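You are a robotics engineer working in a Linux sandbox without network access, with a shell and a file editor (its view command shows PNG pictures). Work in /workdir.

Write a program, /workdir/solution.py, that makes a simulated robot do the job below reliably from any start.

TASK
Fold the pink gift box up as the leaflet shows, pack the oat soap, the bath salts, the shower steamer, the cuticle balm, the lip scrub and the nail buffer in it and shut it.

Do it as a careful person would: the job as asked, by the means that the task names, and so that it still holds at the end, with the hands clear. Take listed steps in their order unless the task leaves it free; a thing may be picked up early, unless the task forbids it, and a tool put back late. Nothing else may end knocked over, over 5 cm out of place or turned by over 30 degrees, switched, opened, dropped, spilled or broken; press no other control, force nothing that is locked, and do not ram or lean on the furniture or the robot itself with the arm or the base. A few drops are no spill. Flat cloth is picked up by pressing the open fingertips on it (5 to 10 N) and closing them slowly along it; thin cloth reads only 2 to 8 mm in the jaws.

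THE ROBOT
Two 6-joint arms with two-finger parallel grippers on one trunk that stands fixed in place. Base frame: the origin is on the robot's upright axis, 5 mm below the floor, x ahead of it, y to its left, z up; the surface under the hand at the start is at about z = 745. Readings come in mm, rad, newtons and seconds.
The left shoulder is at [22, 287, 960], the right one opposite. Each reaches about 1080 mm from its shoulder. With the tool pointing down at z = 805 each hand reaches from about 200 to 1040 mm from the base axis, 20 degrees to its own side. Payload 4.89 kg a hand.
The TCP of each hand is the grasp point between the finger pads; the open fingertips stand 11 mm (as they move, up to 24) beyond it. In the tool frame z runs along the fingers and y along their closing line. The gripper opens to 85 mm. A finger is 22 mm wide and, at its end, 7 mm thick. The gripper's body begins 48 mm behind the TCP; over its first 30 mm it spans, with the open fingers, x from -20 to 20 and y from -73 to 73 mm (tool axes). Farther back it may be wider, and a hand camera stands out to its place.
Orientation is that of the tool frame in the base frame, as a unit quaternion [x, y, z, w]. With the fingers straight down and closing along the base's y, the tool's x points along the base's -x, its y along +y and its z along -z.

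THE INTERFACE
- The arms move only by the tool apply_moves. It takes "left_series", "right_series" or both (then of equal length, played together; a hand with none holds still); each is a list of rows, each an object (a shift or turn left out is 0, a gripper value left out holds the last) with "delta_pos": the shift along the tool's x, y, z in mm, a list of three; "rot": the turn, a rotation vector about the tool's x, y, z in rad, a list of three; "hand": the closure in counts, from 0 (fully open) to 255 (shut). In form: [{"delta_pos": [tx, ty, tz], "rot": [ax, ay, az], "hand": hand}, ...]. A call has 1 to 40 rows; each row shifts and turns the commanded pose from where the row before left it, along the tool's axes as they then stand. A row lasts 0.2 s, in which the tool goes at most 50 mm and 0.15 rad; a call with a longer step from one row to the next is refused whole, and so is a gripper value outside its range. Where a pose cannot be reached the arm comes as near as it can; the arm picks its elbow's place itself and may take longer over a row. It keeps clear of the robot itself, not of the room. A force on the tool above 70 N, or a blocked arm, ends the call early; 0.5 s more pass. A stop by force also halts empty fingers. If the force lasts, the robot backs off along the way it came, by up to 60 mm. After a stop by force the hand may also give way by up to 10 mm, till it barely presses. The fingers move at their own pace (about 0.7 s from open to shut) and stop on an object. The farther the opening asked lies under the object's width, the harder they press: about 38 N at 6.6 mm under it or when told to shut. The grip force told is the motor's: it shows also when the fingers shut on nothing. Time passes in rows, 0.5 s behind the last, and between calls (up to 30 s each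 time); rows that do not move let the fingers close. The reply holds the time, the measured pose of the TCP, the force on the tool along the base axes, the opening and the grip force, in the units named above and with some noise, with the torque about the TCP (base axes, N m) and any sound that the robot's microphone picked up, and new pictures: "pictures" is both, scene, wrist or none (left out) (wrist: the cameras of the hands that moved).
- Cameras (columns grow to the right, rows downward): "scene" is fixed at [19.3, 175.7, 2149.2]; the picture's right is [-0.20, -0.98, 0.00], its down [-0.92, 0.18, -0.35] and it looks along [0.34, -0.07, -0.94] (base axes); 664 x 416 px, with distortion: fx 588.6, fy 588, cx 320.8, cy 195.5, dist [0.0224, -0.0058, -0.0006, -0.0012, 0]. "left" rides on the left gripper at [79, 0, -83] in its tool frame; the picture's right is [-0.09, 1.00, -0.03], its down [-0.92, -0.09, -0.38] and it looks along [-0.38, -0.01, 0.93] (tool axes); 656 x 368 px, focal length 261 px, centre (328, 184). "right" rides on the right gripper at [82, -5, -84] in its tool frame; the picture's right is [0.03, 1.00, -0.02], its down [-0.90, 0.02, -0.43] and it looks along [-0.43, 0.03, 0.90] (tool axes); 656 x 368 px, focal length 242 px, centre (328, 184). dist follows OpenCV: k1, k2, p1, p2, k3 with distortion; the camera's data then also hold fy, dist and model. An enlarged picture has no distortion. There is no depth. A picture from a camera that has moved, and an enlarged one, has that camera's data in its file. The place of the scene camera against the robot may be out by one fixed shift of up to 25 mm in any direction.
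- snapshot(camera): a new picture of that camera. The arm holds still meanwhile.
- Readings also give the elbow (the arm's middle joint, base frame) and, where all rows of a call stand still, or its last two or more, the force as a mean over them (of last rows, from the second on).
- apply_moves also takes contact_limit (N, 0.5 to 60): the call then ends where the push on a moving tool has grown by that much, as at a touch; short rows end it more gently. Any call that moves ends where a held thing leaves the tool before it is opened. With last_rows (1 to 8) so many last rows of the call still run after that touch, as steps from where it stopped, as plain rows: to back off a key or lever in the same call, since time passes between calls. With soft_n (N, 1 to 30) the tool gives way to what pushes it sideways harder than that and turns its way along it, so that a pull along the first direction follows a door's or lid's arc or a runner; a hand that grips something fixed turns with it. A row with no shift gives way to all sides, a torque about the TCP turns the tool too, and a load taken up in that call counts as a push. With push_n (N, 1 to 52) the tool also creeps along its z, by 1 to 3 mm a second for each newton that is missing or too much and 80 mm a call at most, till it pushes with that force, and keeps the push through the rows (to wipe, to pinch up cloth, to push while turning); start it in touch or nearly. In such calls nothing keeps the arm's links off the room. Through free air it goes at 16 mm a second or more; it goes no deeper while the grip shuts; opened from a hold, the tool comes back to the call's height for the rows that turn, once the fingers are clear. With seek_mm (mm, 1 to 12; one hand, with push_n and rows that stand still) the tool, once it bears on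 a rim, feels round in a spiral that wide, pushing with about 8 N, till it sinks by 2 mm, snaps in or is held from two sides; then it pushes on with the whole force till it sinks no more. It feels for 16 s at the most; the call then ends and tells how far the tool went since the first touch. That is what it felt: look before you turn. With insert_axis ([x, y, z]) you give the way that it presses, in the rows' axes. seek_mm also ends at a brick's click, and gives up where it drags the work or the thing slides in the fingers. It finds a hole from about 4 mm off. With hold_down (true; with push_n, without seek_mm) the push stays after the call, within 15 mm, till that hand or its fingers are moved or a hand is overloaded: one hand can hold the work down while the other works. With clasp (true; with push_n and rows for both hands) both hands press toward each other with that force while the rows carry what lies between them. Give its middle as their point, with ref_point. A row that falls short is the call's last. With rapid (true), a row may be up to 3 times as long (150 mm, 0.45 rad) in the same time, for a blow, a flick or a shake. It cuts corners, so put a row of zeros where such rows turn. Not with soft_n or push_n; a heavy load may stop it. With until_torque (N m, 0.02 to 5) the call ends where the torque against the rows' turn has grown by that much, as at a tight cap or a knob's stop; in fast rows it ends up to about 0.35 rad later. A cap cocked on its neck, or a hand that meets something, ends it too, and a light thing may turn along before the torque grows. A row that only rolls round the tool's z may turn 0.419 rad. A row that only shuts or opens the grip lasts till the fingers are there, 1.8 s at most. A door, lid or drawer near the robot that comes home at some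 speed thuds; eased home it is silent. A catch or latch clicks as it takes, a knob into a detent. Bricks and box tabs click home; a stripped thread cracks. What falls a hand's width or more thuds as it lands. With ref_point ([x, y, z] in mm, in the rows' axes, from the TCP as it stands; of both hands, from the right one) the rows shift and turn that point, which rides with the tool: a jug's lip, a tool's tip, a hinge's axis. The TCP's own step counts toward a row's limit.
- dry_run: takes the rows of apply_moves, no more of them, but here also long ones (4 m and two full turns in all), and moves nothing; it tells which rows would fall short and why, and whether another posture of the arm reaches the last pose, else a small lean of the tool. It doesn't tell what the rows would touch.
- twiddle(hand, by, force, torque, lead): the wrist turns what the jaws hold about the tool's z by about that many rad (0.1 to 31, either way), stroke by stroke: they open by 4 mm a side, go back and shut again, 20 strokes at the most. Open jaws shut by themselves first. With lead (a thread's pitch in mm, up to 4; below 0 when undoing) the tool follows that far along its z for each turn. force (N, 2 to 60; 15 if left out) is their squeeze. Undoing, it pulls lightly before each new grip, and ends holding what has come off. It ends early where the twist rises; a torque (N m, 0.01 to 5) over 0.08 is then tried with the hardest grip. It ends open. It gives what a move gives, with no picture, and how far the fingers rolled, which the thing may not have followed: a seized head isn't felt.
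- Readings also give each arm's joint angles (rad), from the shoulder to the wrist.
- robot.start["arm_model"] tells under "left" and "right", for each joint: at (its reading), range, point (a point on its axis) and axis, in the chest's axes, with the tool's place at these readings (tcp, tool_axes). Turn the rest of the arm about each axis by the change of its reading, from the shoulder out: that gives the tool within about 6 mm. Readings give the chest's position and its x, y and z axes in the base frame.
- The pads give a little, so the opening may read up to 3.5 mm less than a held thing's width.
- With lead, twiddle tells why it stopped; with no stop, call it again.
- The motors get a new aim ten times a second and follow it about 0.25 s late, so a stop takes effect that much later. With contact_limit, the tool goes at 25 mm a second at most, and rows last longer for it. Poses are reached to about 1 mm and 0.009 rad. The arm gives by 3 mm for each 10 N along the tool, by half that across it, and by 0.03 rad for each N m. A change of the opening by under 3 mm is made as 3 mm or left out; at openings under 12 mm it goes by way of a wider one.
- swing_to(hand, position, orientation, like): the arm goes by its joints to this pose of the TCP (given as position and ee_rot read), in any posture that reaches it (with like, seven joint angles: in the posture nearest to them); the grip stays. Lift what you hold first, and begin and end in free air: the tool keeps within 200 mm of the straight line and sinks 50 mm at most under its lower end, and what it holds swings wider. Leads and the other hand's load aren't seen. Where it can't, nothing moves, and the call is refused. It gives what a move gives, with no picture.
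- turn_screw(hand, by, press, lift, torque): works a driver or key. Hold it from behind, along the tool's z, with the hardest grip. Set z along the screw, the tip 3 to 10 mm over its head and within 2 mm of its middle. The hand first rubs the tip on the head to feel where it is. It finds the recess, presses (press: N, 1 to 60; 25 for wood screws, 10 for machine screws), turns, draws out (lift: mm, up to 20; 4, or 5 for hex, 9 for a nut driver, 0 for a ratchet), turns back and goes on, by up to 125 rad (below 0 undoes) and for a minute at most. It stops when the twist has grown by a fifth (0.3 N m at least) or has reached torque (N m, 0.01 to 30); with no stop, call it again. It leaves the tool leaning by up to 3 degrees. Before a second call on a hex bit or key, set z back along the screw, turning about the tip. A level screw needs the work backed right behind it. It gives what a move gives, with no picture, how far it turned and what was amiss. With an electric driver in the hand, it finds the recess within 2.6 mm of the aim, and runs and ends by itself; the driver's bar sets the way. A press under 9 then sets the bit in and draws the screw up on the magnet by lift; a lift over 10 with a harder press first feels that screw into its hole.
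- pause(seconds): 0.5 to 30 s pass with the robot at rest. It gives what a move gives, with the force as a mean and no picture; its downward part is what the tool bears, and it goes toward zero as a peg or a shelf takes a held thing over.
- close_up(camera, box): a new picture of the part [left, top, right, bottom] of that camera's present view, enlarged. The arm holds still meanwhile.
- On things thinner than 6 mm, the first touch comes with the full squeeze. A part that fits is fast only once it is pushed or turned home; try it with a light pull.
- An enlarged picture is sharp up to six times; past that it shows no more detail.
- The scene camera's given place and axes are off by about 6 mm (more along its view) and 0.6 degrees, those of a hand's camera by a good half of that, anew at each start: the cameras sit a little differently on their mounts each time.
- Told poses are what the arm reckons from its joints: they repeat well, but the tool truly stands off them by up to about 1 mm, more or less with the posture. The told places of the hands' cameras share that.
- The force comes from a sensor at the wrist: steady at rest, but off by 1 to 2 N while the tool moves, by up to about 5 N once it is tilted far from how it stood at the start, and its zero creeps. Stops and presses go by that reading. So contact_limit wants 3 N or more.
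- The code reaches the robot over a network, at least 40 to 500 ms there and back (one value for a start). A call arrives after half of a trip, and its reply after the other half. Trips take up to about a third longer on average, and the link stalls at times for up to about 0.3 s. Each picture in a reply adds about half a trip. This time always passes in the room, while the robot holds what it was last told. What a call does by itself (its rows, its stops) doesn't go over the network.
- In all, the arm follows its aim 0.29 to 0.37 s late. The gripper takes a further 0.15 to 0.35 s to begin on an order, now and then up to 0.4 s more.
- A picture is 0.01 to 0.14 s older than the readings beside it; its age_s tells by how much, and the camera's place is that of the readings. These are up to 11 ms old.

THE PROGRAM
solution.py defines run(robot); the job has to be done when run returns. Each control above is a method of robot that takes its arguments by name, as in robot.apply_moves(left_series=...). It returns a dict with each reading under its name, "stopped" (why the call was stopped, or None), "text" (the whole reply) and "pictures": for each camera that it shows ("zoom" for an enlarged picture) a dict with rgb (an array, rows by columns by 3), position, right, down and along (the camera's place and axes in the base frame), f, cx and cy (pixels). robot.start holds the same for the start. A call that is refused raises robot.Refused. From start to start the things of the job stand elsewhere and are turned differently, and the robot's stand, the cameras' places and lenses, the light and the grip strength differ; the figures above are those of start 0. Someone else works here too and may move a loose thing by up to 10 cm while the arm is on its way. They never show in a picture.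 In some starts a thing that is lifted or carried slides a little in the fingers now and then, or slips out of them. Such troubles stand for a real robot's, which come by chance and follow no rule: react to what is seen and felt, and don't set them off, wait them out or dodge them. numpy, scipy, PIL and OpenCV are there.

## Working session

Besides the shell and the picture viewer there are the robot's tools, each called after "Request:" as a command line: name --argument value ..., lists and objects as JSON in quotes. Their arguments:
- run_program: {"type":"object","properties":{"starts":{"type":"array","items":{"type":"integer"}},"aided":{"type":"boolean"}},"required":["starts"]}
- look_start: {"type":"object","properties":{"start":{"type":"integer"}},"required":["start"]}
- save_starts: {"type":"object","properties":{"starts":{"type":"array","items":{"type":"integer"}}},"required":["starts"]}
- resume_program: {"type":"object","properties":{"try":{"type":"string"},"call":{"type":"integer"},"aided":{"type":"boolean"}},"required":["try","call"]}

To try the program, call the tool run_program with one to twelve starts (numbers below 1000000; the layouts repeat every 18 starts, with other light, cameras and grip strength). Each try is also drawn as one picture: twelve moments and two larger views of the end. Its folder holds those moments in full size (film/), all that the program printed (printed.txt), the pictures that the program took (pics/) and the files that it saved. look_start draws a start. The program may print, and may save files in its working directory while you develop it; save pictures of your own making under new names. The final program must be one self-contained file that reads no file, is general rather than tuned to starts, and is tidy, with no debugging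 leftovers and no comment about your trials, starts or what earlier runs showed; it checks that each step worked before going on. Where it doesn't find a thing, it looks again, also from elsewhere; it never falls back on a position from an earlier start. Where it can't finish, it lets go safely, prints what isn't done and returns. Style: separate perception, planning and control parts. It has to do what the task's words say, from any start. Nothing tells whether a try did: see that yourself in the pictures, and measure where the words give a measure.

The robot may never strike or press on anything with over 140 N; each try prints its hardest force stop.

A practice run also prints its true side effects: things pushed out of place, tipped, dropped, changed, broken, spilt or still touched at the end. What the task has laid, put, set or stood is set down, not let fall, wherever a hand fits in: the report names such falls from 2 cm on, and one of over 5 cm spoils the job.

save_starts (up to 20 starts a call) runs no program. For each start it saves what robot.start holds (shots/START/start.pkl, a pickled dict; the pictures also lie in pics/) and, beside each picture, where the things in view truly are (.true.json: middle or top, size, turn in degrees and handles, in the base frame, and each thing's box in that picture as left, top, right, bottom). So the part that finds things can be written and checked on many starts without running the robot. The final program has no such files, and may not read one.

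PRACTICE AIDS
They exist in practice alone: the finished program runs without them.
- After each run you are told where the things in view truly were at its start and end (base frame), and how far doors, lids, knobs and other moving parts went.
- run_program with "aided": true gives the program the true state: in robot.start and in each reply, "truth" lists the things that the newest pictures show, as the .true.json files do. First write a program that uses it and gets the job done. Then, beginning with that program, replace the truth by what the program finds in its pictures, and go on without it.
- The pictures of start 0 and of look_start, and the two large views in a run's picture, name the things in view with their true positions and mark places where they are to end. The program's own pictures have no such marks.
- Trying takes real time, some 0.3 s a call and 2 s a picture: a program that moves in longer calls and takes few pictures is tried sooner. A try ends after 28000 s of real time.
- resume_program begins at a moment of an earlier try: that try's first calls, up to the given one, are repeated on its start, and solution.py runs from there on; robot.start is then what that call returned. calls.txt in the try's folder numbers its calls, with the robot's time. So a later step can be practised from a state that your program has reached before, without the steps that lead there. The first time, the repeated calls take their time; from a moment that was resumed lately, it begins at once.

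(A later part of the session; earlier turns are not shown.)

```bash
cd /workdir && cat dev/prim.py && cat dev/e2.py && cat dev/e3.py && cat dev/mk.sh
```

```text
def hold(b,f,h,xy,R,zc,up=90):
    b.go(**{h:[f((*xy,up),R),f((*xy,zc+4),R)]})
    b.go(**{h:[f((*xy,zc-1),R),f((*xy,zc-5),R),f((*xy,zc-9),R),f((*xy,zc-17),R)]},v=2.6)
RH=Rx(35)@Rz(-90); LH=Rx(-30)
G=lambda g:int(round(255*(1-g/85)))
tipz=lambda g:24-13*(g/85)**2.5
def lift(b,h,hinge,yaw,r,flip,key,steps=(4,14,28),tries=7,Ft=9.5,second=True):
    f=tframe(b); Q=Rz(yaw); off=A(11 if flip else -11,0,24)
    P=lambda x,z,t=.5: f(A(*hinge,0)+Q@A(x,0,z),Q@Ry(t)@Rz(180*flip),off)
    go=lambda path,**k: b.go(**{h:path},**k)
    def M():
        p,R=b.meas(h); return (Q.T@(f.loc(p+R@off)-A(*hinge,0)))[[0,2]]
    go([P(-r-6,70),P(-r-6,4)],wait=2); F0=b.F(h)
    def F():
        v=Q.T@f.B.T@(b.F(h)-F0); return A(-v[0],v[2])
    o=''
    def log(t):
        nonlocal o
        o+=f" {t}{F()[0]:.0f},{F()[1]:.0f}@{M()[1]:.1f}>{b.T[key]['now']:.0f}"
    z=-1.5; ok=False; H=A(0,0)
    for k in range(tries):
        x=-r-4
        go([P(x,z)],v=2.5)
        for i in range(4):
            if F()[1]>1: break
            z-=1; go([P(x,z)])
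        z+=(F()[1]-1.5)/3.3; x=H[0]-r+3.5
        for i in range(6):
            go([P(x,z)],v=3); fx,fz=F(); 
            e=Ft-(fx-0.6*max(fz,0))
            if e<1.5 and fz<4: break
            x+=np.clip(e/2.5,-1,3); z+=(fz-1.5)/3.3*(0.8 if fz>1.5 else .3)
        log(f'p{i}:')
        H=M()+A(r,0); c=A(x,z)-H; a0=0
        for a in steps:
            pts=[]
            fx,fz=F(); fr=fx*cosd(a0)+fz*sind(a0); corr=np.clip((Ft-(0 if second or a<20 else 3)-fr)/4,-1.5,1.5) if a0 else 0
            n=max(2,int((a-a0)/2.5))
            for u in np.linspace(0,1,n+1)[1:]:
                d=(a-a0)*u; q=A(c[0]*cosd(d)+c[1]*sind(d),-c[0]*sind(d)+c[1]*cosd(d)); q*=1-corr*u/np.linalg.norm(q); pts.append(P(*(H+q)))
            c=q; a0=a; go(pts,wait=5*(a>20)); log('')
            fx,fz=F(); ok=np.hypot(fx,fz)>2.2
            if not ok: break
        print(b.n,key,'OK' if ok else 'FAIL',o,H)
        o=''
        if ok and not second: return P,go,f,M()
        go([P(H[0]-r-10,M()[1]),P(H[0]-r-10,4),P(H[0]-r-5,3)])
        if ok: break
    rr=r-3
    if not second: return P,go,f,H
    go([P(H[0]-r-2,H[1]+.7),P(H[0]-rr,H[1]+1),P(H[0]-rr,H[1]+2)]+[P(H[0]-rr*cosd(a),rr*sind(a)-4-a*.12,0) for a in (15,25,35,45,55)]); log('')
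    print(o)
    return P,go,f,H
def over(b,h,hinge,yaw,r,flip,key,amax,wait=3):
    P,go,f,H=lift(b,h,hinge,yaw,r,flip,key); d=r-11
    go([P(H[0]-d*cosd(a)-.8*sind(a),.8+d*sind(a)-.8*cosd(a),0) for a in np.linspace(75,amax,6)],wait=wait); rp(b,f,h,'over')
    go([P(d*.5,d),P(-10,r+12)]); rp(b,f,h,'off')
def ear(b,h,sx,sy,amax,th=88,wait=2,a0=-5):
    f=tframe(b)
    def P(a,g,up=0,th=th):
        u=A(sx*cosd(th),0,sind(th)); n=A(-sx*sind(th),0,cosd(th))
        e=cosd(a)*A(0,sy,0)+sind(a)*n; x=sx*e
        return f(A(sx*95.7,sy*87,1)+(24+up)*u+50*e,np.c_[x,np.cross(-u,x),-u]@DOWN,g=G(g))
    b.go(**{h:[P(a0,50,55),P(a0,50)]})
    b.go(**{h:[P(a0,5)]},wait=1)
    b.go(**{h:[P(a,5) for a in np.linspace(a0+15,amax,9)]},wait=wait,w=.15); rp(b,f,h,'ear')
    b.go(**{h:[P(a,5) for a in np.linspace(amax,90,5)]+[P(90,20),P(90,20,55)]},w=.15); rp(b,f,h,'off')
LS=Rx(-60)@Rz(90)
def backstop(b):
    f=tframe(b); b.go(gr=255); S=lambda y,z: f((0,y,z),LS,(-11,0,24)); y=-89+11+.7
    b.go(left=[S(40,30),S(y,25),S(y,6)]); b.go(left=S(y,-7),v=2.6); rep(b,f,'stop')
def front(b,Ft=8):
  for k in range(5):
    f=tframe(b); h='right'; off=A(-11,7,24); r=88
    P=lambda x,a,dz=0,dr=0: f((x,-89.7-(r-dr)*cosd(a),(r-dr)*sind(a)+dz),Rz(3.5)@Ry(.5),off)
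    go=lambda p,**k: b.go(right=p,**k)
    go([P(-98,0,4)] if k else [P(-98,0,75),P(-98,0,4)],wait=2,gr=255); F0=b.F(h); F=lambda: f.B.T@(b.F(h)-F0)*A(-1,1,1)
    z=-1.5; x=-96
    go([P(x,0,z)],v=2.5)
    for i in range(4):
        if F()[2]>1: break
        z-=1; go([P(x,0,z)])
    z+=(F()[2]-1)/3.3; x=-92+2.5
    for i in range(6):
        go([P(x,0,z)],v=3); fx,_,fz=F(); e=Ft-(fx-.6*max(fz,0))
        if e<1 and fz<4: break
        x+=np.clip(e/2.5,-1,2); z+=(fz-1)/3.3*(0.8 if fz>1 else .3)
    o=f'{b.n} {F()}'; a0=0
    for a1,da in ((4,1.5),(12,1.5),(22,2),(36,2.5),(56,3),(76,4),(96,4)):
        go([P(x,a,z,min(a/40,.5)) for a in np.linspace(a0,a1,int((a1-a0)/da)+1)[1:]]); a0=a1
        o+=f" {F()}>{b.T['front wall']['now']:.0f}"; ok=F()[0]>2
        if not ok: break
        x+=np.clip((Ft-F()[0])/3,-1,1)
    print(o)
    go([P(x-10,a0,z)],pictures='wrist'); rep(b,f,'off')
    if ok: return
  raise RuntimeError
def square(b,h,sx,y):
    f=tframe(b); P=lambda z,g: f((sx*95.9,y,z),Rz(90)@Ry(sx*.5),g=G(g))
    b.go(**{h:[P(75,30),P(18,30)]}); b.go(**{h:P(18,0)},wait=3); rp(b,f,h,'sq')
    b.go(**{h:P(18,30)},wait=2); b.go(**{h:P(75,30)})
def roll(b):
    f=tframe(b); h='right'
    U=lambda y,z,t,g,x=0: f((x,-89.7+y,z),Rx(t),(0,g/2,tipz(g)),G(g))
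    K=lambda y,z,t,g: f((0,-89.7+y,z),Rx(t),(0,-g/2,tipz(g)),G(g))
    def W(be,d,r=15):
        n=.8-d+7*sind(max(0,35-be)); return U(r*sind(be)-n*cosd(be),52.5+r*cosd(be)+n*sind(be),min(55,90-be),0)
    b.go(right=[U(-110,85,30,0,-115),U(-115,60,45,0)],left=[f((0,-50,30),LH),f((0,40,30),LH)],w=.15)
    hold(b,f,'left',(0,40),LH,6,30); f=tframe(b)
    b.go(right=[U(-108,28,45,0),U(-85,26,45,0)]+[U(-r*cosd(a),r*sind(a),t,0) for a,r,t in ((30,87,45),(45,85,55),(60,78,55),(75,72,55))]+[W(0,0)],v=15); rp(b,f,h,'up')
    def run(ks):
        for k in ks:
            b.go(right=k,v=6,w=.08,wait=1); rp(b,f,h,f"g{b.last['right_finger_gap']}")
            if np.linalg.norm(b.F(h))>25: raise RuntimeError
    MUTE.update(['left side','right side','left front ear','right front ear'])
    run(([W(20,1),W(35,2),W(55,3),W(72,4),W(90,4)],U(32,52.5,-3,42),K(-5,40,10,36),K(-1.5,30,5,32),K(-1.5,18,0,28),K(-1.5,9,0,26),K(-1.5,11,0,21),K(-1.5,13,0,16),K(-1.5,15,0,12),K(-1.5,16,0,5),K(-1.5,13,0,5)))
    b.go(right=[K(-8,15,0,20)],wait=3); MUTE.clear()
    b.go(right=[K(-8,120,0,20)]); rep(b,f,'up')
def home(b):
    f=tframe(b); P=lambda z: f((0,-83,z),Rz(0),g=255)
    b.go(right=[P(70),P(56)],wait=3)
    for z in (50,47,44): b.go(right=P(z),v=2); rp(b,f,'right','home')
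    b.go(right=P(80)); rp(b,f,'right','off')
GR=Rx(30)@Rz(90)
def grip(b):
    f=tframe(b); P=lambda u,g: f((-95.9,-35-u*.5,20+u*.866),GR,g=G(g))
    b.go(right=[P(70,30),P(0,30)]); b.go(right=P(0,0),wait=3); return f
def ungrip(b,f):
    P=lambda u,g: f((-95.9,-35-u*.5,20+u*.866),GR,g=G(g))
    b.go(right=P(0,30),wait=3); b.go(right=P(70,30))
def run(robot):
    b=Bot(robot); b.scene=robot.start['pictures']['scene']
    f=tframe(b); MUTE.update(['left back ear','right back ear'])
    b.go(right=f((0,-50,120),RH),left=f((0,120,260),Rz(0)),gr=255,gl=255,pictures='both')
    hold(b,f,'right',(0,-50),RH,8)
    over(b,'left',(-95.7,45),0,52.3,0,'left side',157,wait=90)
    b.go(left=f((0,90,90),Rz(0)),pictures='wrist')
    over(b,'left',(95.7,45),180,52.3,1,'right side',157,wait=90)
    b.go(right=f((0,-70,90),RH))
    hold(b,f,'left',(0,60),LH,4)
    b.go(right=f((0,-130,90),Rz(0)),pictures='wrist')
    ear(b,'right',1,-1,157,90,80); ear(b,'right',-1,-1,157,90,80)
    b.go(right=f((-110,-185,90),Rz(0)),left=f((0,60,30),LH),pictures='wrist')
    hold(b,f,'left',(0,-50),LH,6,30)
    front(b)
    roll(b)
def run(robot):
    b=Bot(robot); b.scene=b.snap('scene'); b.snap('left'); b.snap('right')
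    MUTE.update(['left front ear','right front ear','front wall','inner wall'])
    f=tframe(b); b.go(right=f((-60,0,110),Rx(20)),pictures='wrist'); g=grip(b); p0,R0=b.cmd['right']
    piv=f.w(0,-90,0); Q=f.B@Rx(12)@f.B.T
    L=lambda y,z,t: f((0,y,z),Rx(-t)@Rz(90),(11,0,24))
    b.go(right=(piv+Q@(p0-piv),Q@R0),left=L(345,60,50),w=.1); rep(b,f,'tilt')
    b.go(left=[L(330,21,50),L(295,21,50)]); b.go(right=(p0,R0),left=L(290,50,50),w=.05); rp(b,f,'left','down')
    b.go(left=[L(89.7+200*cosd(a),200*sind(a),50) for a in (25,40,60,80,95)],v=25); rp(b,f,'left','up')
    ungrip(b,g); S=lambda y,z: f((0,y,z),Rx(30)@Rz(-90),(11,0,24),255)
    b.go(right=[f((0,-140,100),Rx(20)),S(-105,80),S(-100,30),S(-91,30)],pictures='wrist')
    for lam in (20,35,45,55,62,68,73,77,82,87,91,93):
        b.go(left=L(89.7-130*sind(lam)+cosd(lam),52.3+130*cosd(lam)+sind(lam),min(50,95-lam)),v=10); rp(b,f,'left',f'l{lam}')
        if lam in (62,77): b.snap('right',f'r{lam}')
        if np.linalg.norm(b.F('left'))>25: break
    b.look(f.w(0,0,30),400,'pressed')
    b.go(left=L(-20,200,0),right=S(-130,100),wait=10); rep(b,f,'free'); b.look(f.w(0,0,30),400,'free')
#!/bin/bash
cd /workdir/dev; cat "$@" > ../solution.py
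```

```bash
cd /workdir && ls runs | tail -8; ls runs/043_start9 runs/043_start9/pics runs/043_start9/film; ls runs/042_start9; cat runs/043_start9/printed.txt | tail -20; ls shots/9 shots/9/pics; find . -iname "*leaf*" | head
```

```text
036_start9
037_start9
038_start9
039_start9
040_start9
041_start9
042_start9
043_start9
runs/043_start9:
calls.txt
film
film.png
pics
printed.txt
r62.pkl
r62.png
r77.pkl
r77.png
solution.py

runs/043_start9/film:
00_316s.png
01_333s.png
02_359s.png
03_381s.png
04_402s.png
05_425s.png
06_448s.png
07_473s.png
08_491s.png
09_491s.png
10_518s.png
11_536s.png

runs/043_start9/pics:
249_left.json
249_left.png
249_right.json
249_right.png
249_scene.json
249_scene.png
250_scene.json
250_scene.png
251_left.json
251_left.png
252_right.json
252_right.png
253_right.json
253_right.png
263_right.json
263_right.png
269_right.json
269_right.png
273_right.json
273_right.png
calls.txt
film
film.png
pics
printed.txt
solution.py
16 l45 [-0.5,5.9,136.3] F[-0.1,1.2,0.0] rbe=92 lbe=92 rlw=67 lf=114 llw=64 rs=90 ls=90 wt=91
17 l55 [-0.9,-7.6,121.3] F[-1.4,2.0,0.2] rbe=92 lbe=92 rlw=67 lf=114 llw=64 rs=90 ls=90 wt=91
18 l62 [-0.9,-14.5,108.1] F[-0.7,0.6,0.1] rbe=92 lbe=92 rlw=67 lf=114 llw=64 rs=90 ls=90 wt=91
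20 l68 [-0.8,-20.1,96.8] F[-0.7,0.7,0.2] rbe=92 lbe=92 rlw=67 lf=114 llw=64 rs=90 ls=90 wt=91
21 l73 [-0.6,-23.9,88.2] F[-0.4,0.7,-0.4] rbe=92 lbe=92 rlw=67 lf=114 llw=64 rs=90 ls=90 wt=91
CLEAR 22 10
22 l77 [-1.1,-25.9,79.6] F[-0.6,0.5,1.2] rbe=92 lbe=92 rlw=67 lf=114 llw=64 rs=90 ls=90 wt=91
CLEAR 24 0
Traceback (most recent call last):
  File "solution.py", line 269, in run
    b.go(left=L(89.7-130*sind(lam)+cosd(lam),52.3+130*cosd(lam)+sind(lam),min(50,95-lam)),v=10); rp(b,f,'left',f'l{lam}')
    ~~~~^^^^^^^^^^^^^^^^^^^^^^^^^^^^^^^^^^^^^^^^^^^^^^^^^^^^^^^^^^^^^^^^^^^^^^^^^^^^^^^^^^^^^^^
  File "solution.py", line 46, in go
    if cl<.5: raise RuntimeError('hands meet')
              ^^^^^^^^^^^^^^^^^^^^^^^^^^^^^^^^
RuntimeError: hands meet
shots/9:
pics
start.pkl

shots/9/pics:
000_left.json
000_left.png
000_left.true.json
000_right.json
000_right.png
000_right.true.json
000_scene.json
000_scene.png
000_scene.true.json
```

```bash
cd /workdir && python3 -c "
import pickle,json
s=pickle.load(open('shots/9/start.pkl','rb'))
print(s.keys())
print(json.dumps(s['arm_model']))
for k in s:
    if k not in('pictures','arm_model','text','truth'): print(k,s[k])
"
```

```text
dict_keys(['stopped', 'text', 'time', 'left_position', 'left_ee_rot', 'left_ft_force', 'left_wrist_torque', 'left_finger_gap', 'left_grasp_force', 'left_joint angles', 'left_elbow', 'right_position', 'right_ee_rot', 'right_ft_force', 'right_wrist_torque', 'right_finger_gap', 'right_grasp_force', 'right_joint angles', 'right_elbow', 'chest position', 'chest axes', 'pictures', 'arm_model'])
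{"left": {"at": [0.15341, 0.04381, 0.0, 1.89525, 1.93854, 1.5701, 0.15359], "range": [[-2.96706, 2.96706], [-1.65806, 1.95477], [0.0, 0.0], [0.03491, 2.86234], [-1.15192, 4.76475], [-2.96706, 2.96706], [-3.05433, 3.05433]], "point": [[60.0, 420.0, 0.0], [38.9, 283.6, 0.0], [38.9, 283.6, 0.0], [77.4, 410.2, 424.6], [438.8, 354.4, 283.5], [419.4, 228.9, 283.5], [518.2, 213.5, 183.4]], "axis": [[0.0, 0.0, -1.0], [0.1527, 0.9883, 0.0], [0.0, 0.0, 0.0], [0.1527, 0.9883, 0.0], [-0.1527, -0.9883, 0.0], [0.9883, -0.1527, -0.0005], [0.0006, 0.0006, 1.0]], "slides": [false, false, false, false, false, false, false], "tcp": [518.1, 213.4, 41.4], "tool_axes": [[-1.0, -0.0002, 0.0006], [-0.0002, 1.0, -0.0006], [-0.0006, -0.0006, -1.0]]}, "right": {"at": [0.08831, 0.27402, 0.0, 1.67918, 1.9532, 1.5708, 0.08849], "range": [[-2.96706, 2.96706], [-1.65806, 1.95477], [0.0, 0.0], [0.03491, 2.86234], [-1.15192, 4.76475], [-2.96706, 2.96706], [-3.05433, 3.05433]], "point": [[60.0, -420.0, 0.0], [47.8, -282.5, 0.0], [47.8, -282.5, 0.0], [173.9, -402.9, 409.2], [536.2, -370.8, 262.9], [525.0, -244.3, 262.9], [624.6, -235.4, 162.9]], "axis": [[0.0, 0.0, 1.0], [-0.0883, 0.9961, 0.0], [0.0, 0.0, 0.0], [-0.0883, 0.9961, 0.0], [0.0883, -0.9961, 0.0], [-0.9961, -0.0883, 0.0], [0.0, 0.0, -1.0]], "slides": [false, false, false, false, false, false, false], "tcp": [624.6, -235.4, 20.8], "tool_axes": [[-1.0, 0.0002, 0.0], [0.0002, 1.0, 0.0], [0.0, 0.0, -1.0]]}}
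stopped None
time 0.0
left_position [518.0, 213.2, 1001.5]
left_ee_rot [0.0, 1.0, 0.0, 0.0]
left_ft_force [0.0, 0.0, 0.0]
left_wrist_torque [0.0, 0.0, 0.0]
left_finger_gap 85.1
left_grasp_force 0.0
left_joint angles [0.154, 0.044, 0.0, 1.895, 1.939, 1.571, 0.154]
left_elbow [76.9, 409.9, 1385.1]
right_position [624.6, -235.5, 980.8]
right_ee_rot [0.0, 1.0, 0.0, 0.0]
right_ft_force [0.0, 0.0, 0.0]
right_wrist_torque [0.0, 0.0, 0.0]
right_finger_gap 85.1
right_grasp_force 0.1
right_joint angles [0.089, 0.274, 0.0, 1.679, 1.953, 1.571, 0.089]
right_elbow [173.9, -403.0, 1369.1]
chest position [0.1, -0.0, 960.0]
chest axes [[1.0, 0.0, 0.0], [0.0, 1.0, 0.0], [0.0, 0.0, 1.0]]
```

View /workdir/runs/043_start9/film.png

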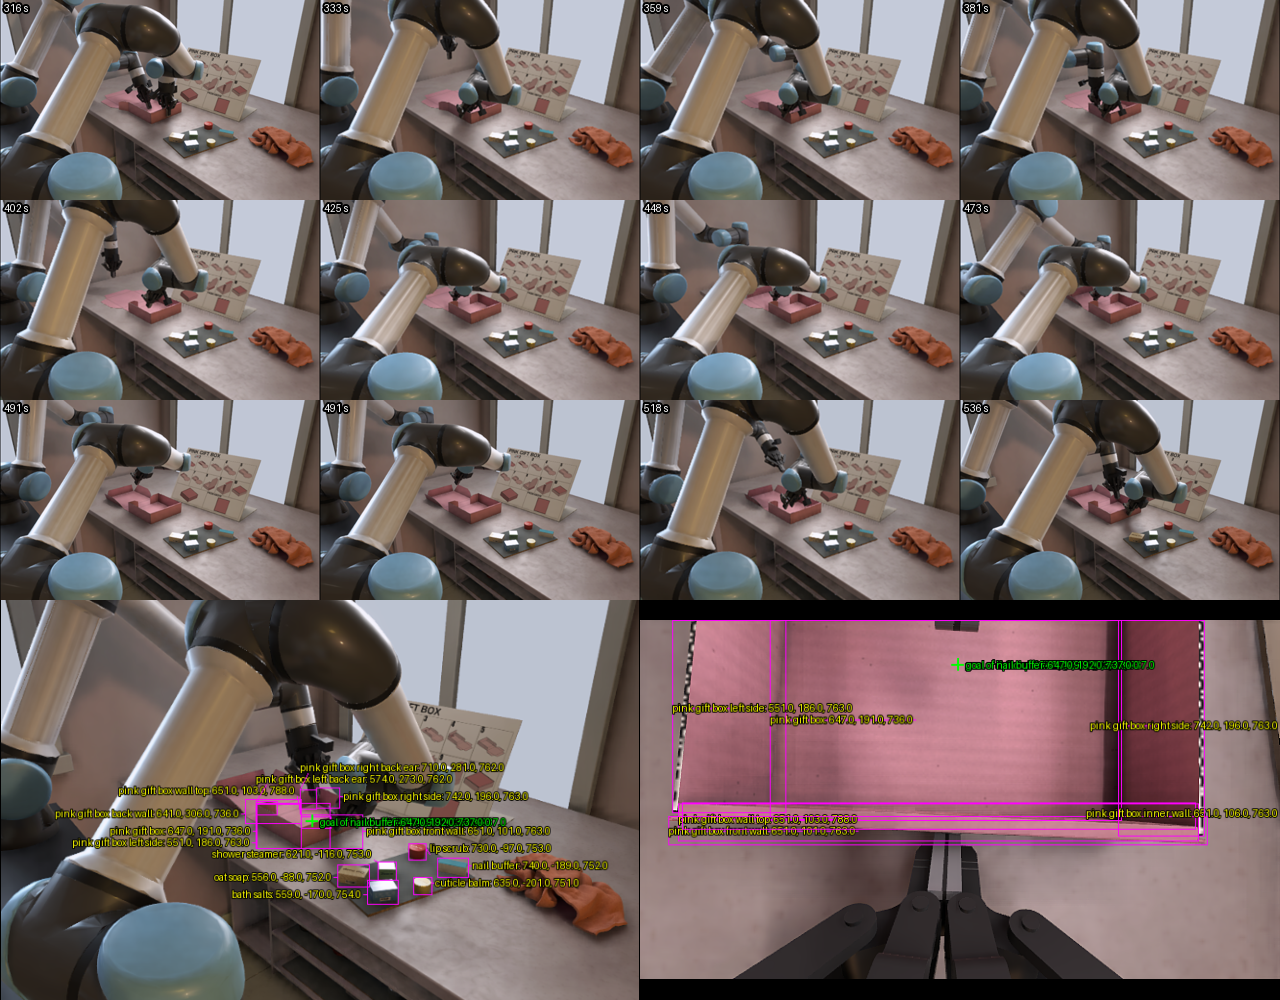

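```bash
cd /workdir; ls runs | head -12; ls runs/002*/ runs/001* 2>/dev/null | head -40; cat runs/043_start9/printed.txt | head -20; sed -n 195,225p runs/043_start9/calls.txt | cut -c1-220
```

```text
002_start3
003_start3
004_start3
005_start3
006_start3
007_start3
008_start3
009_start3
011_start9
012_start9
013_start9
014_start16
runs/002_start3/:
calls.txt
film
film.png
pics
printed.txt
solution.py
z0.png
z1.png
z2.png
z3.png
z4.png
z5.png
z6.png
STOP 7 stopped in row 17 (left hand): the arm was blocked (forearm on something outside); the com
7 tilt L[0.8,342.9,74.7] F[-0.1,1.7,-0.9] R[-95.8,-39.9,30.7] F[0.8,1.1,1.7] rbe=92 lbe=92 lid=-2 rlw=67 lf=96 llw=64 rs=90 ls=90 wt=91 box=[647.0,188.0,752.0],3.0,10
STOP 8 stopped in row 3 (left hand): the arm was blocked; the commanded pose is now the measured 
9 down [-0.3,297.5,42.0] F[0.4,2.3,0.2] rbe=92 lbe=92 rlw=67 lf=114 llw=64 rs=90 ls=90 wt=91
10 up [-0.6,79.9,191.6] F[-1.0,2.3,0.4] rbe=92 lbe=92 rlw=67 lf=114 llw=64 rs=90 ls=90 wt=91
14 l20 [-0.7,54.1,166.6] F[-0.3,1.9,0.3] rbe=92 lbe=92 rlw=67 lf=114 llw=64 rs=90 ls=90 wt=91
15 l35 [-0.9,23.6,151.7] F[-1.1,2.1,0.2] rbe=92 lbe=92 rlw=67 lf=114 llw=64 rs=90 ls=90 wt=91
16 l45 [-0.5,5.9,136.3] F[-0.1,1.2,0.0] rbe=92 lbe=92 rlw=67 lf=114 llw=64 rs=90 ls=90 wt=91
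17 l55 [-0.9,-7.6,121.3] F[-1.4,2.0,0.2] rbe=92 lbe=92 rlw=67 lf=114 llw=64 rs=90 ls=90 wt=91
18 l62 [-0.9,-14.5,108.1] F[-0.7,0.6,0.1] rbe=92 lbe=92 rlw=67 lf=114 llw=64 rs=90 ls=90 wt=91
20 l68 [-0.8,-20.1,96.8] F[-0.7,0.7,0.2] rbe=92 lbe=92 rlw=67 lf=114 llw=64 rs=90 ls=90 wt=91
21 l73 [-0.6,-23.9,88.2] F[-0.4,0.7,-0.4] rbe=92 lbe=92 rlw=67 lf=114 llw=64 rs=90 ls=90 wt=91
CLEAR 22 10
22 l77 [-1.1,-25.9,79.6] F[-0.6,0.5,1.2] rbe=92 lbe=92 rlw=67 lf=114 llw=64 rs=90 ls=90 wt=91
CLEAR 24 0
Traceback (most recent call last):
195 477.4 s apply_moves
196 480.2 s apply_moves
197 481.7 s apply_moves
198 484.1 s apply_moves
199 486.7 s apply_moves
200 488.1 s apply_moves
201 490.7 s apply_moves
202 491.3 s snapshot
203 491.6 s snapshot
204 491.9 s snapshot
205 495.2 s apply_moves
206 499.0 s apply_moves
207 501.2 s apply_moves
208 505.9 s apply_moves
209 508.1 s apply_moves
210 510.7 s apply_moves
211 514.3 s apply_moves
212 516.5 s apply_moves
213 517.7 s apply_moves
214 524.0 s apply_moves
215 525.6 s apply_moves
216 527.3 s apply_moves
217 528.7 s apply_moves
218 530.1 s apply_moves
219 531.3 s apply_moves
220 531.6 s snapshot
221 533.0 s apply_moves
222 534.3 s apply_moves
223 535.3 s apply_moves
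224 535.5 s snapshot
```

```bash
cd /workdir && python3 dev/mont.py 3 600 runs/002_start3/z*.png; cat dev/mont.py
```

```text
import sys,glob
from PIL import Image, ImageDraw
cols=int(sys.argv[1]); w=int(sys.argv[2]); fs=sys.argv[3:]
ims=[Image.open(f).convert('RGB') for f in fs]
h=max(int(w*i.height/i.width) for i in ims)
W=Image.new('RGB',(w*cols,h*((len(ims)+cols-1)//cols)))
for k,(i,f) in enumerate(zip(ims,fs)):
    i=i.resize((w,int(w*i.height/i.width)),Image.LANCZOS); ImageDraw.Draw(i).text((3,3),'/'.join(f.split('/')[-2:]),fill=(255,255,0))
    W.paste(i,(w*(k%cols),h*(k//cols)))
W.save('/tmp/a.png')
```

View /tmp/a.png

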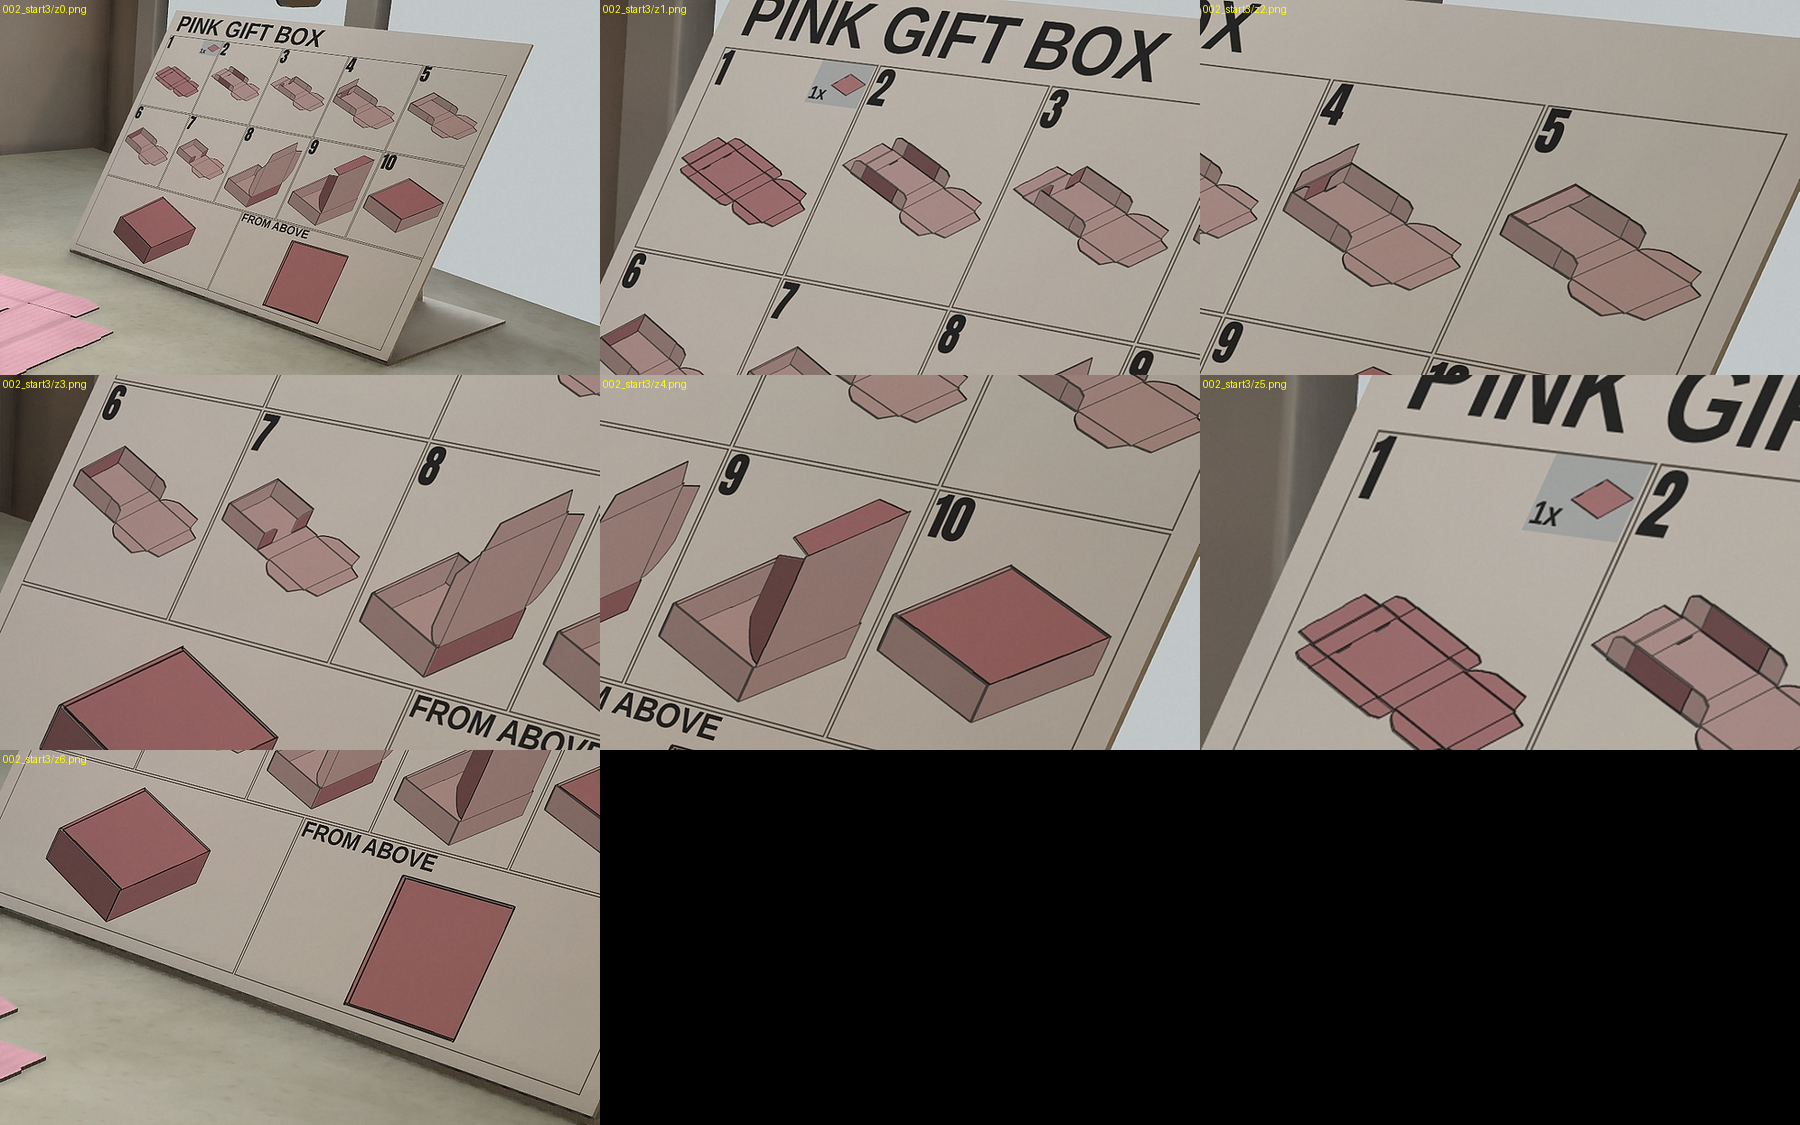

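```bash
cd /workdir && python3 dev/mont.py 4 500 $(for i in $(seq 0 17); do echo shots/$i/pics/000_scene.png; done); python3 - <<'E'
import json
for s in range(18):
    T={}
    for c in ('scene','left','right'):
        d=json.load(open(f'shots/{s}/pics/000_{c}.true.json'))
        for t in (d if isinstance(d,list) else d.get('things',d)): T[t['name']]=t
    if s==9: print([ (k,v) for k,v in T.items() if 'pink' not in k][-3:])
    print(s,[(k[:12],[int(x) for x in v['centre'][:2]],[int(x) for x in v.get('size',[])],v.get('yaw')) for k,v in T.items() if k=='pink gift box' or not any(w in k for w in ('pink gift','soap','salts','steamer','balm','scrub','buffer'))])
E
```

```text
0 [('pink gift bo', [510, 239], [192, 179, 2], -16.0), ('coral towel', [668, -413], [], None)]
1 [('pink gift bo', [692, 199], [192, 179, 2], -7.0)]
2 [('pink gift bo', [784, 174], [192, 179, 2], -11.0), ('gift board', [804, -134], [151, 264, 6], -67.0)]
3 [('pink gift bo', [603, 241], [192, 179, 2], 18.0)]
4 [('pink gift bo', [460, 164], [192, 179, 2], 20.0), ('gift box lea', [741, 109], [420, 193, 265], -84.0), ('coral towel', [645, -418], [], None)]
5 [('pink gift bo', [597, 249], [192, 179, 2], 3.0)]
6 [('pink gift bo', [471, 97], [192, 179, 2], 1.0), ('coral towel', [645, -448], [], None), ('gift box lea', [800, -25], [420, 193, 265], -98.0)]
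7 [('pink gift bo', [331, 104], [192, 179, 2], 5.0), ('coral towel', [580, -449], [], None), ('gift box lea', [754, 55], [420, 193, 265], -99.0), ('gift board', [344, -251], [150, 279, 6], 176.0)]
8 [('pink gift bo', [467, 229], [192, 179, 2], -4.0), ('coral towel', [646, -333], [], None), ('gift box lea', [786, 237], [420, 193, 265], -102.0)]
[('lip scrub', {'name': 'lip scrub', 'centre': [730.0, -97.0, 753.0], 'size': [39.0, 39.0, 23.0], 'yaw': -72.0, 'tilt': 0, 'foot_top_z': [741.0, 764.0], 'box': [409, 193, 444, 227]}), ('nail buffer', {'name': 'nail buffer', 'centre': [740.0, -189.0, 752.0], 'size': [24.0, 59.0, 21.0], 'yaw': 29.0, 'tilt': 0, 'foot_top_z': [741.0, 762.0], 'box': [328, 193, 378, 231]}), ('gift board', {'name': 'gift board', 'centre': [639.0, -139.0, 738.0], 'size': [156.0, 265.0, 6.0], 'yaw': -98.0, 'tilt': 0, 'foot_top_z': [735.0, 741.0], 'box': [316, 0, 520, 237]})]
9 [('pink gift bo', [640, 192], [192, 179, 2], 6.0), ('gift board', [639, -139], [156, 265, 6], -98.0)]
10 [('pink gift bo', [707, 205], [192, 179, 2], -8.0)]
11 [('pink gift bo', [420, 267], [192, 179, 2], -2.0), ('gift box lea', [712, 248], [420, 193, 265], -90.0), ('coral towel', [589, -270], [], None), ('gift board', [370, -43], [168, 264, 6], -90.0)]
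12 [('pink gift bo', [802, 130], [192, 179, 2], 25.0), ('gift board', [855, -109], [150, 261, 6], -99.0)]
13 [('pink gift bo', [840, 261], [192, 179, 2], -8.0), ('gift board', [731, -153], [151, 255, 6], -8.0)]
14 [('pink gift bo', [383, 185], [192, 179, 2], -12.0), ('gift box lea', [721, 200], [420, 193, 265], -82.0), ('coral towel', [621, -360], [], None)]
15 [('pink gift bo', [415, 150], [192, 179, 2], 15.0), ('gift box lea', [777, 62], [420, 193, 265], -101.0), ('coral towel', [666, -418], [], None), ('gift board', [463, -174], [168, 267, 6], -93.0)]
16 [('pink gift bo', [502, 180], [192, 179, 2], 8.0), ('coral towel', [694, -369], [], None)]
17 [('pink gift bo', [417, 233], [192, 179, 2], 14.0), ('gift box lea', [752, 126], [420, 193, 265], -100.0), ('coral towel', [629, -348], [], None)]
```

View /tmp/a.png

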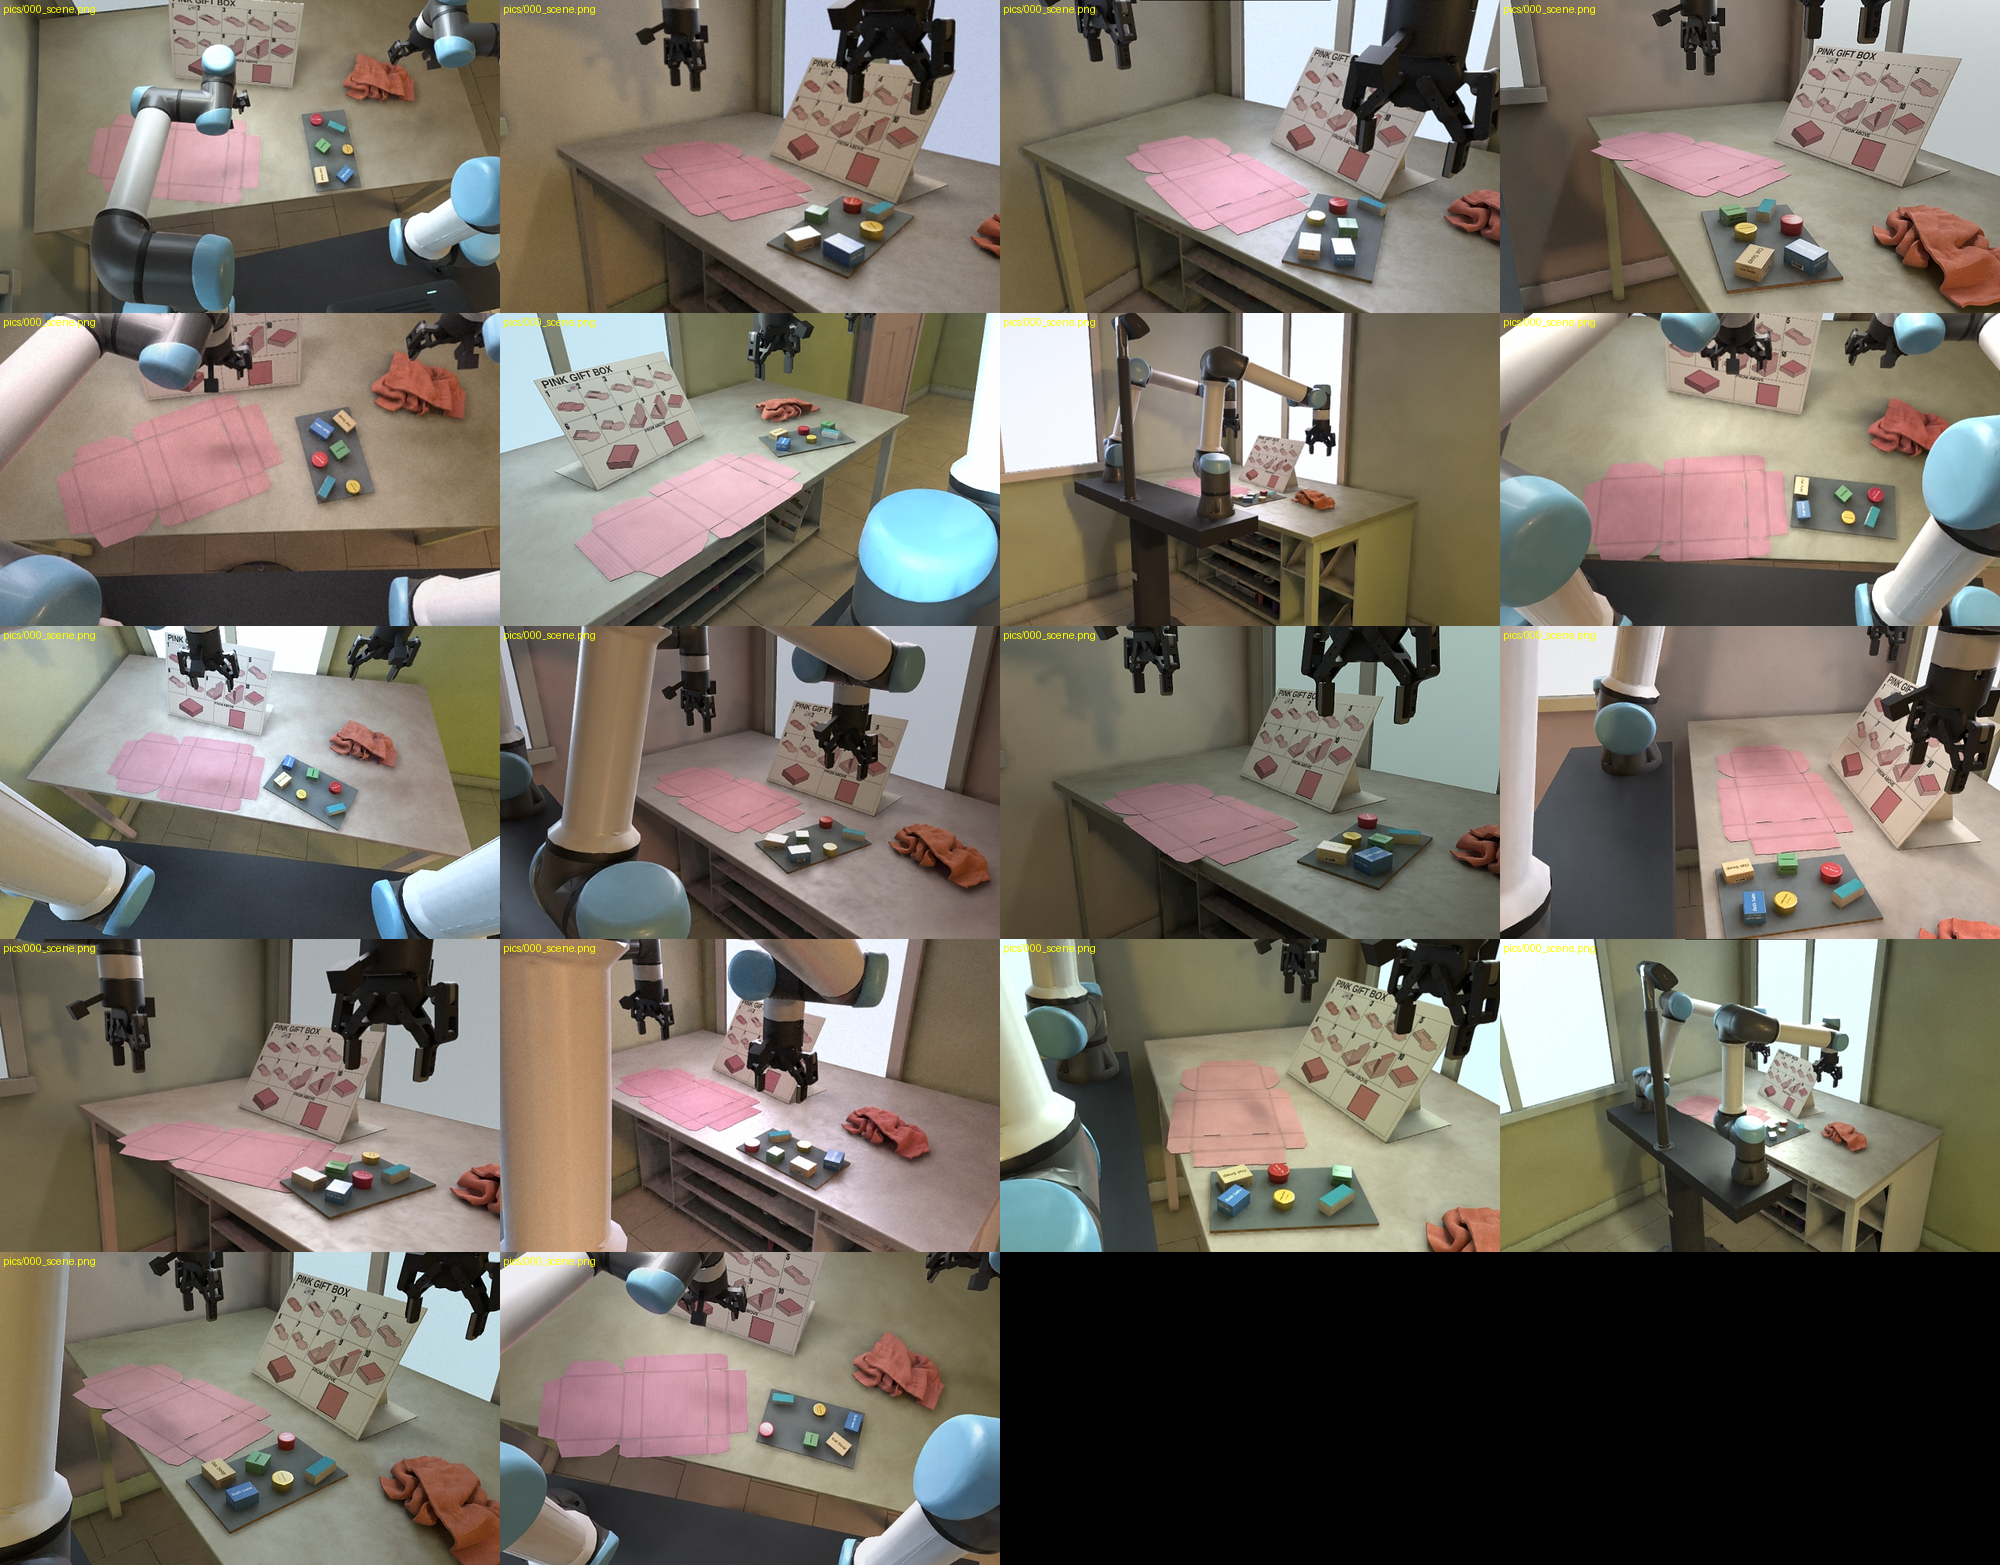

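```bash
cd /workdir
cat > /tmp/top.py <<'E'
import pickle,json,numpy as np,cv2
from PIL import Image
out=[]
for s in range(18):
    st=pickle.load(open(f'shots/{s}/start.pkl','rb'))
    d=json.load(open(f'shots/{s}/pics/000_scene.true.json')); T={t['name']:t for t in (d if isinstance(d,list) else d['things'])}
    z=T['pink gift box']['centre'][2]-1
    p=st['pictures']['scene']; res=4
    X,Y=np.meshgrid(np.arange(1200,0,-res),np.arange(1000,-500,-res),indexing='ij')
    P=np.stack([X,Y,X*0+z],-1)-np.array(p['position']); w=P@np.array(p['along'])
    u=p['cx']+p['f']*(P@np.array(p['right']))/w; v=p['cy']+p['f']*(P@np.array(p['down']))/w; u[w<0]=-1
    im=cv2.remap(np.array(p['rgb']),u.astype('f4'),v.astype('f4'),cv2.INTER_LINEAR)
    im[::50,::3]=255; im[::3,::50]=255
    cv2.putText(im,str(s),(5,25),0,.8,(255,255,0),2)
    for y in (420,-420): cv2.circle(im,((1000-y)//res,(1200-60)//res),900//res,(0,255,255),1); cv2.circle(im,((1000-y)//res,(1200-60)//res),260//res,(0,255,255),1)
    out.append(im)
out+= [out[0]*0]*2
Image.fromarray(np.vstack([np.hstack(out[i:i+5]) for i in range(0,20,5)])).save('/tmp/a.png')
E
python3 /tmp/top.py
```

```text
(no output)
```

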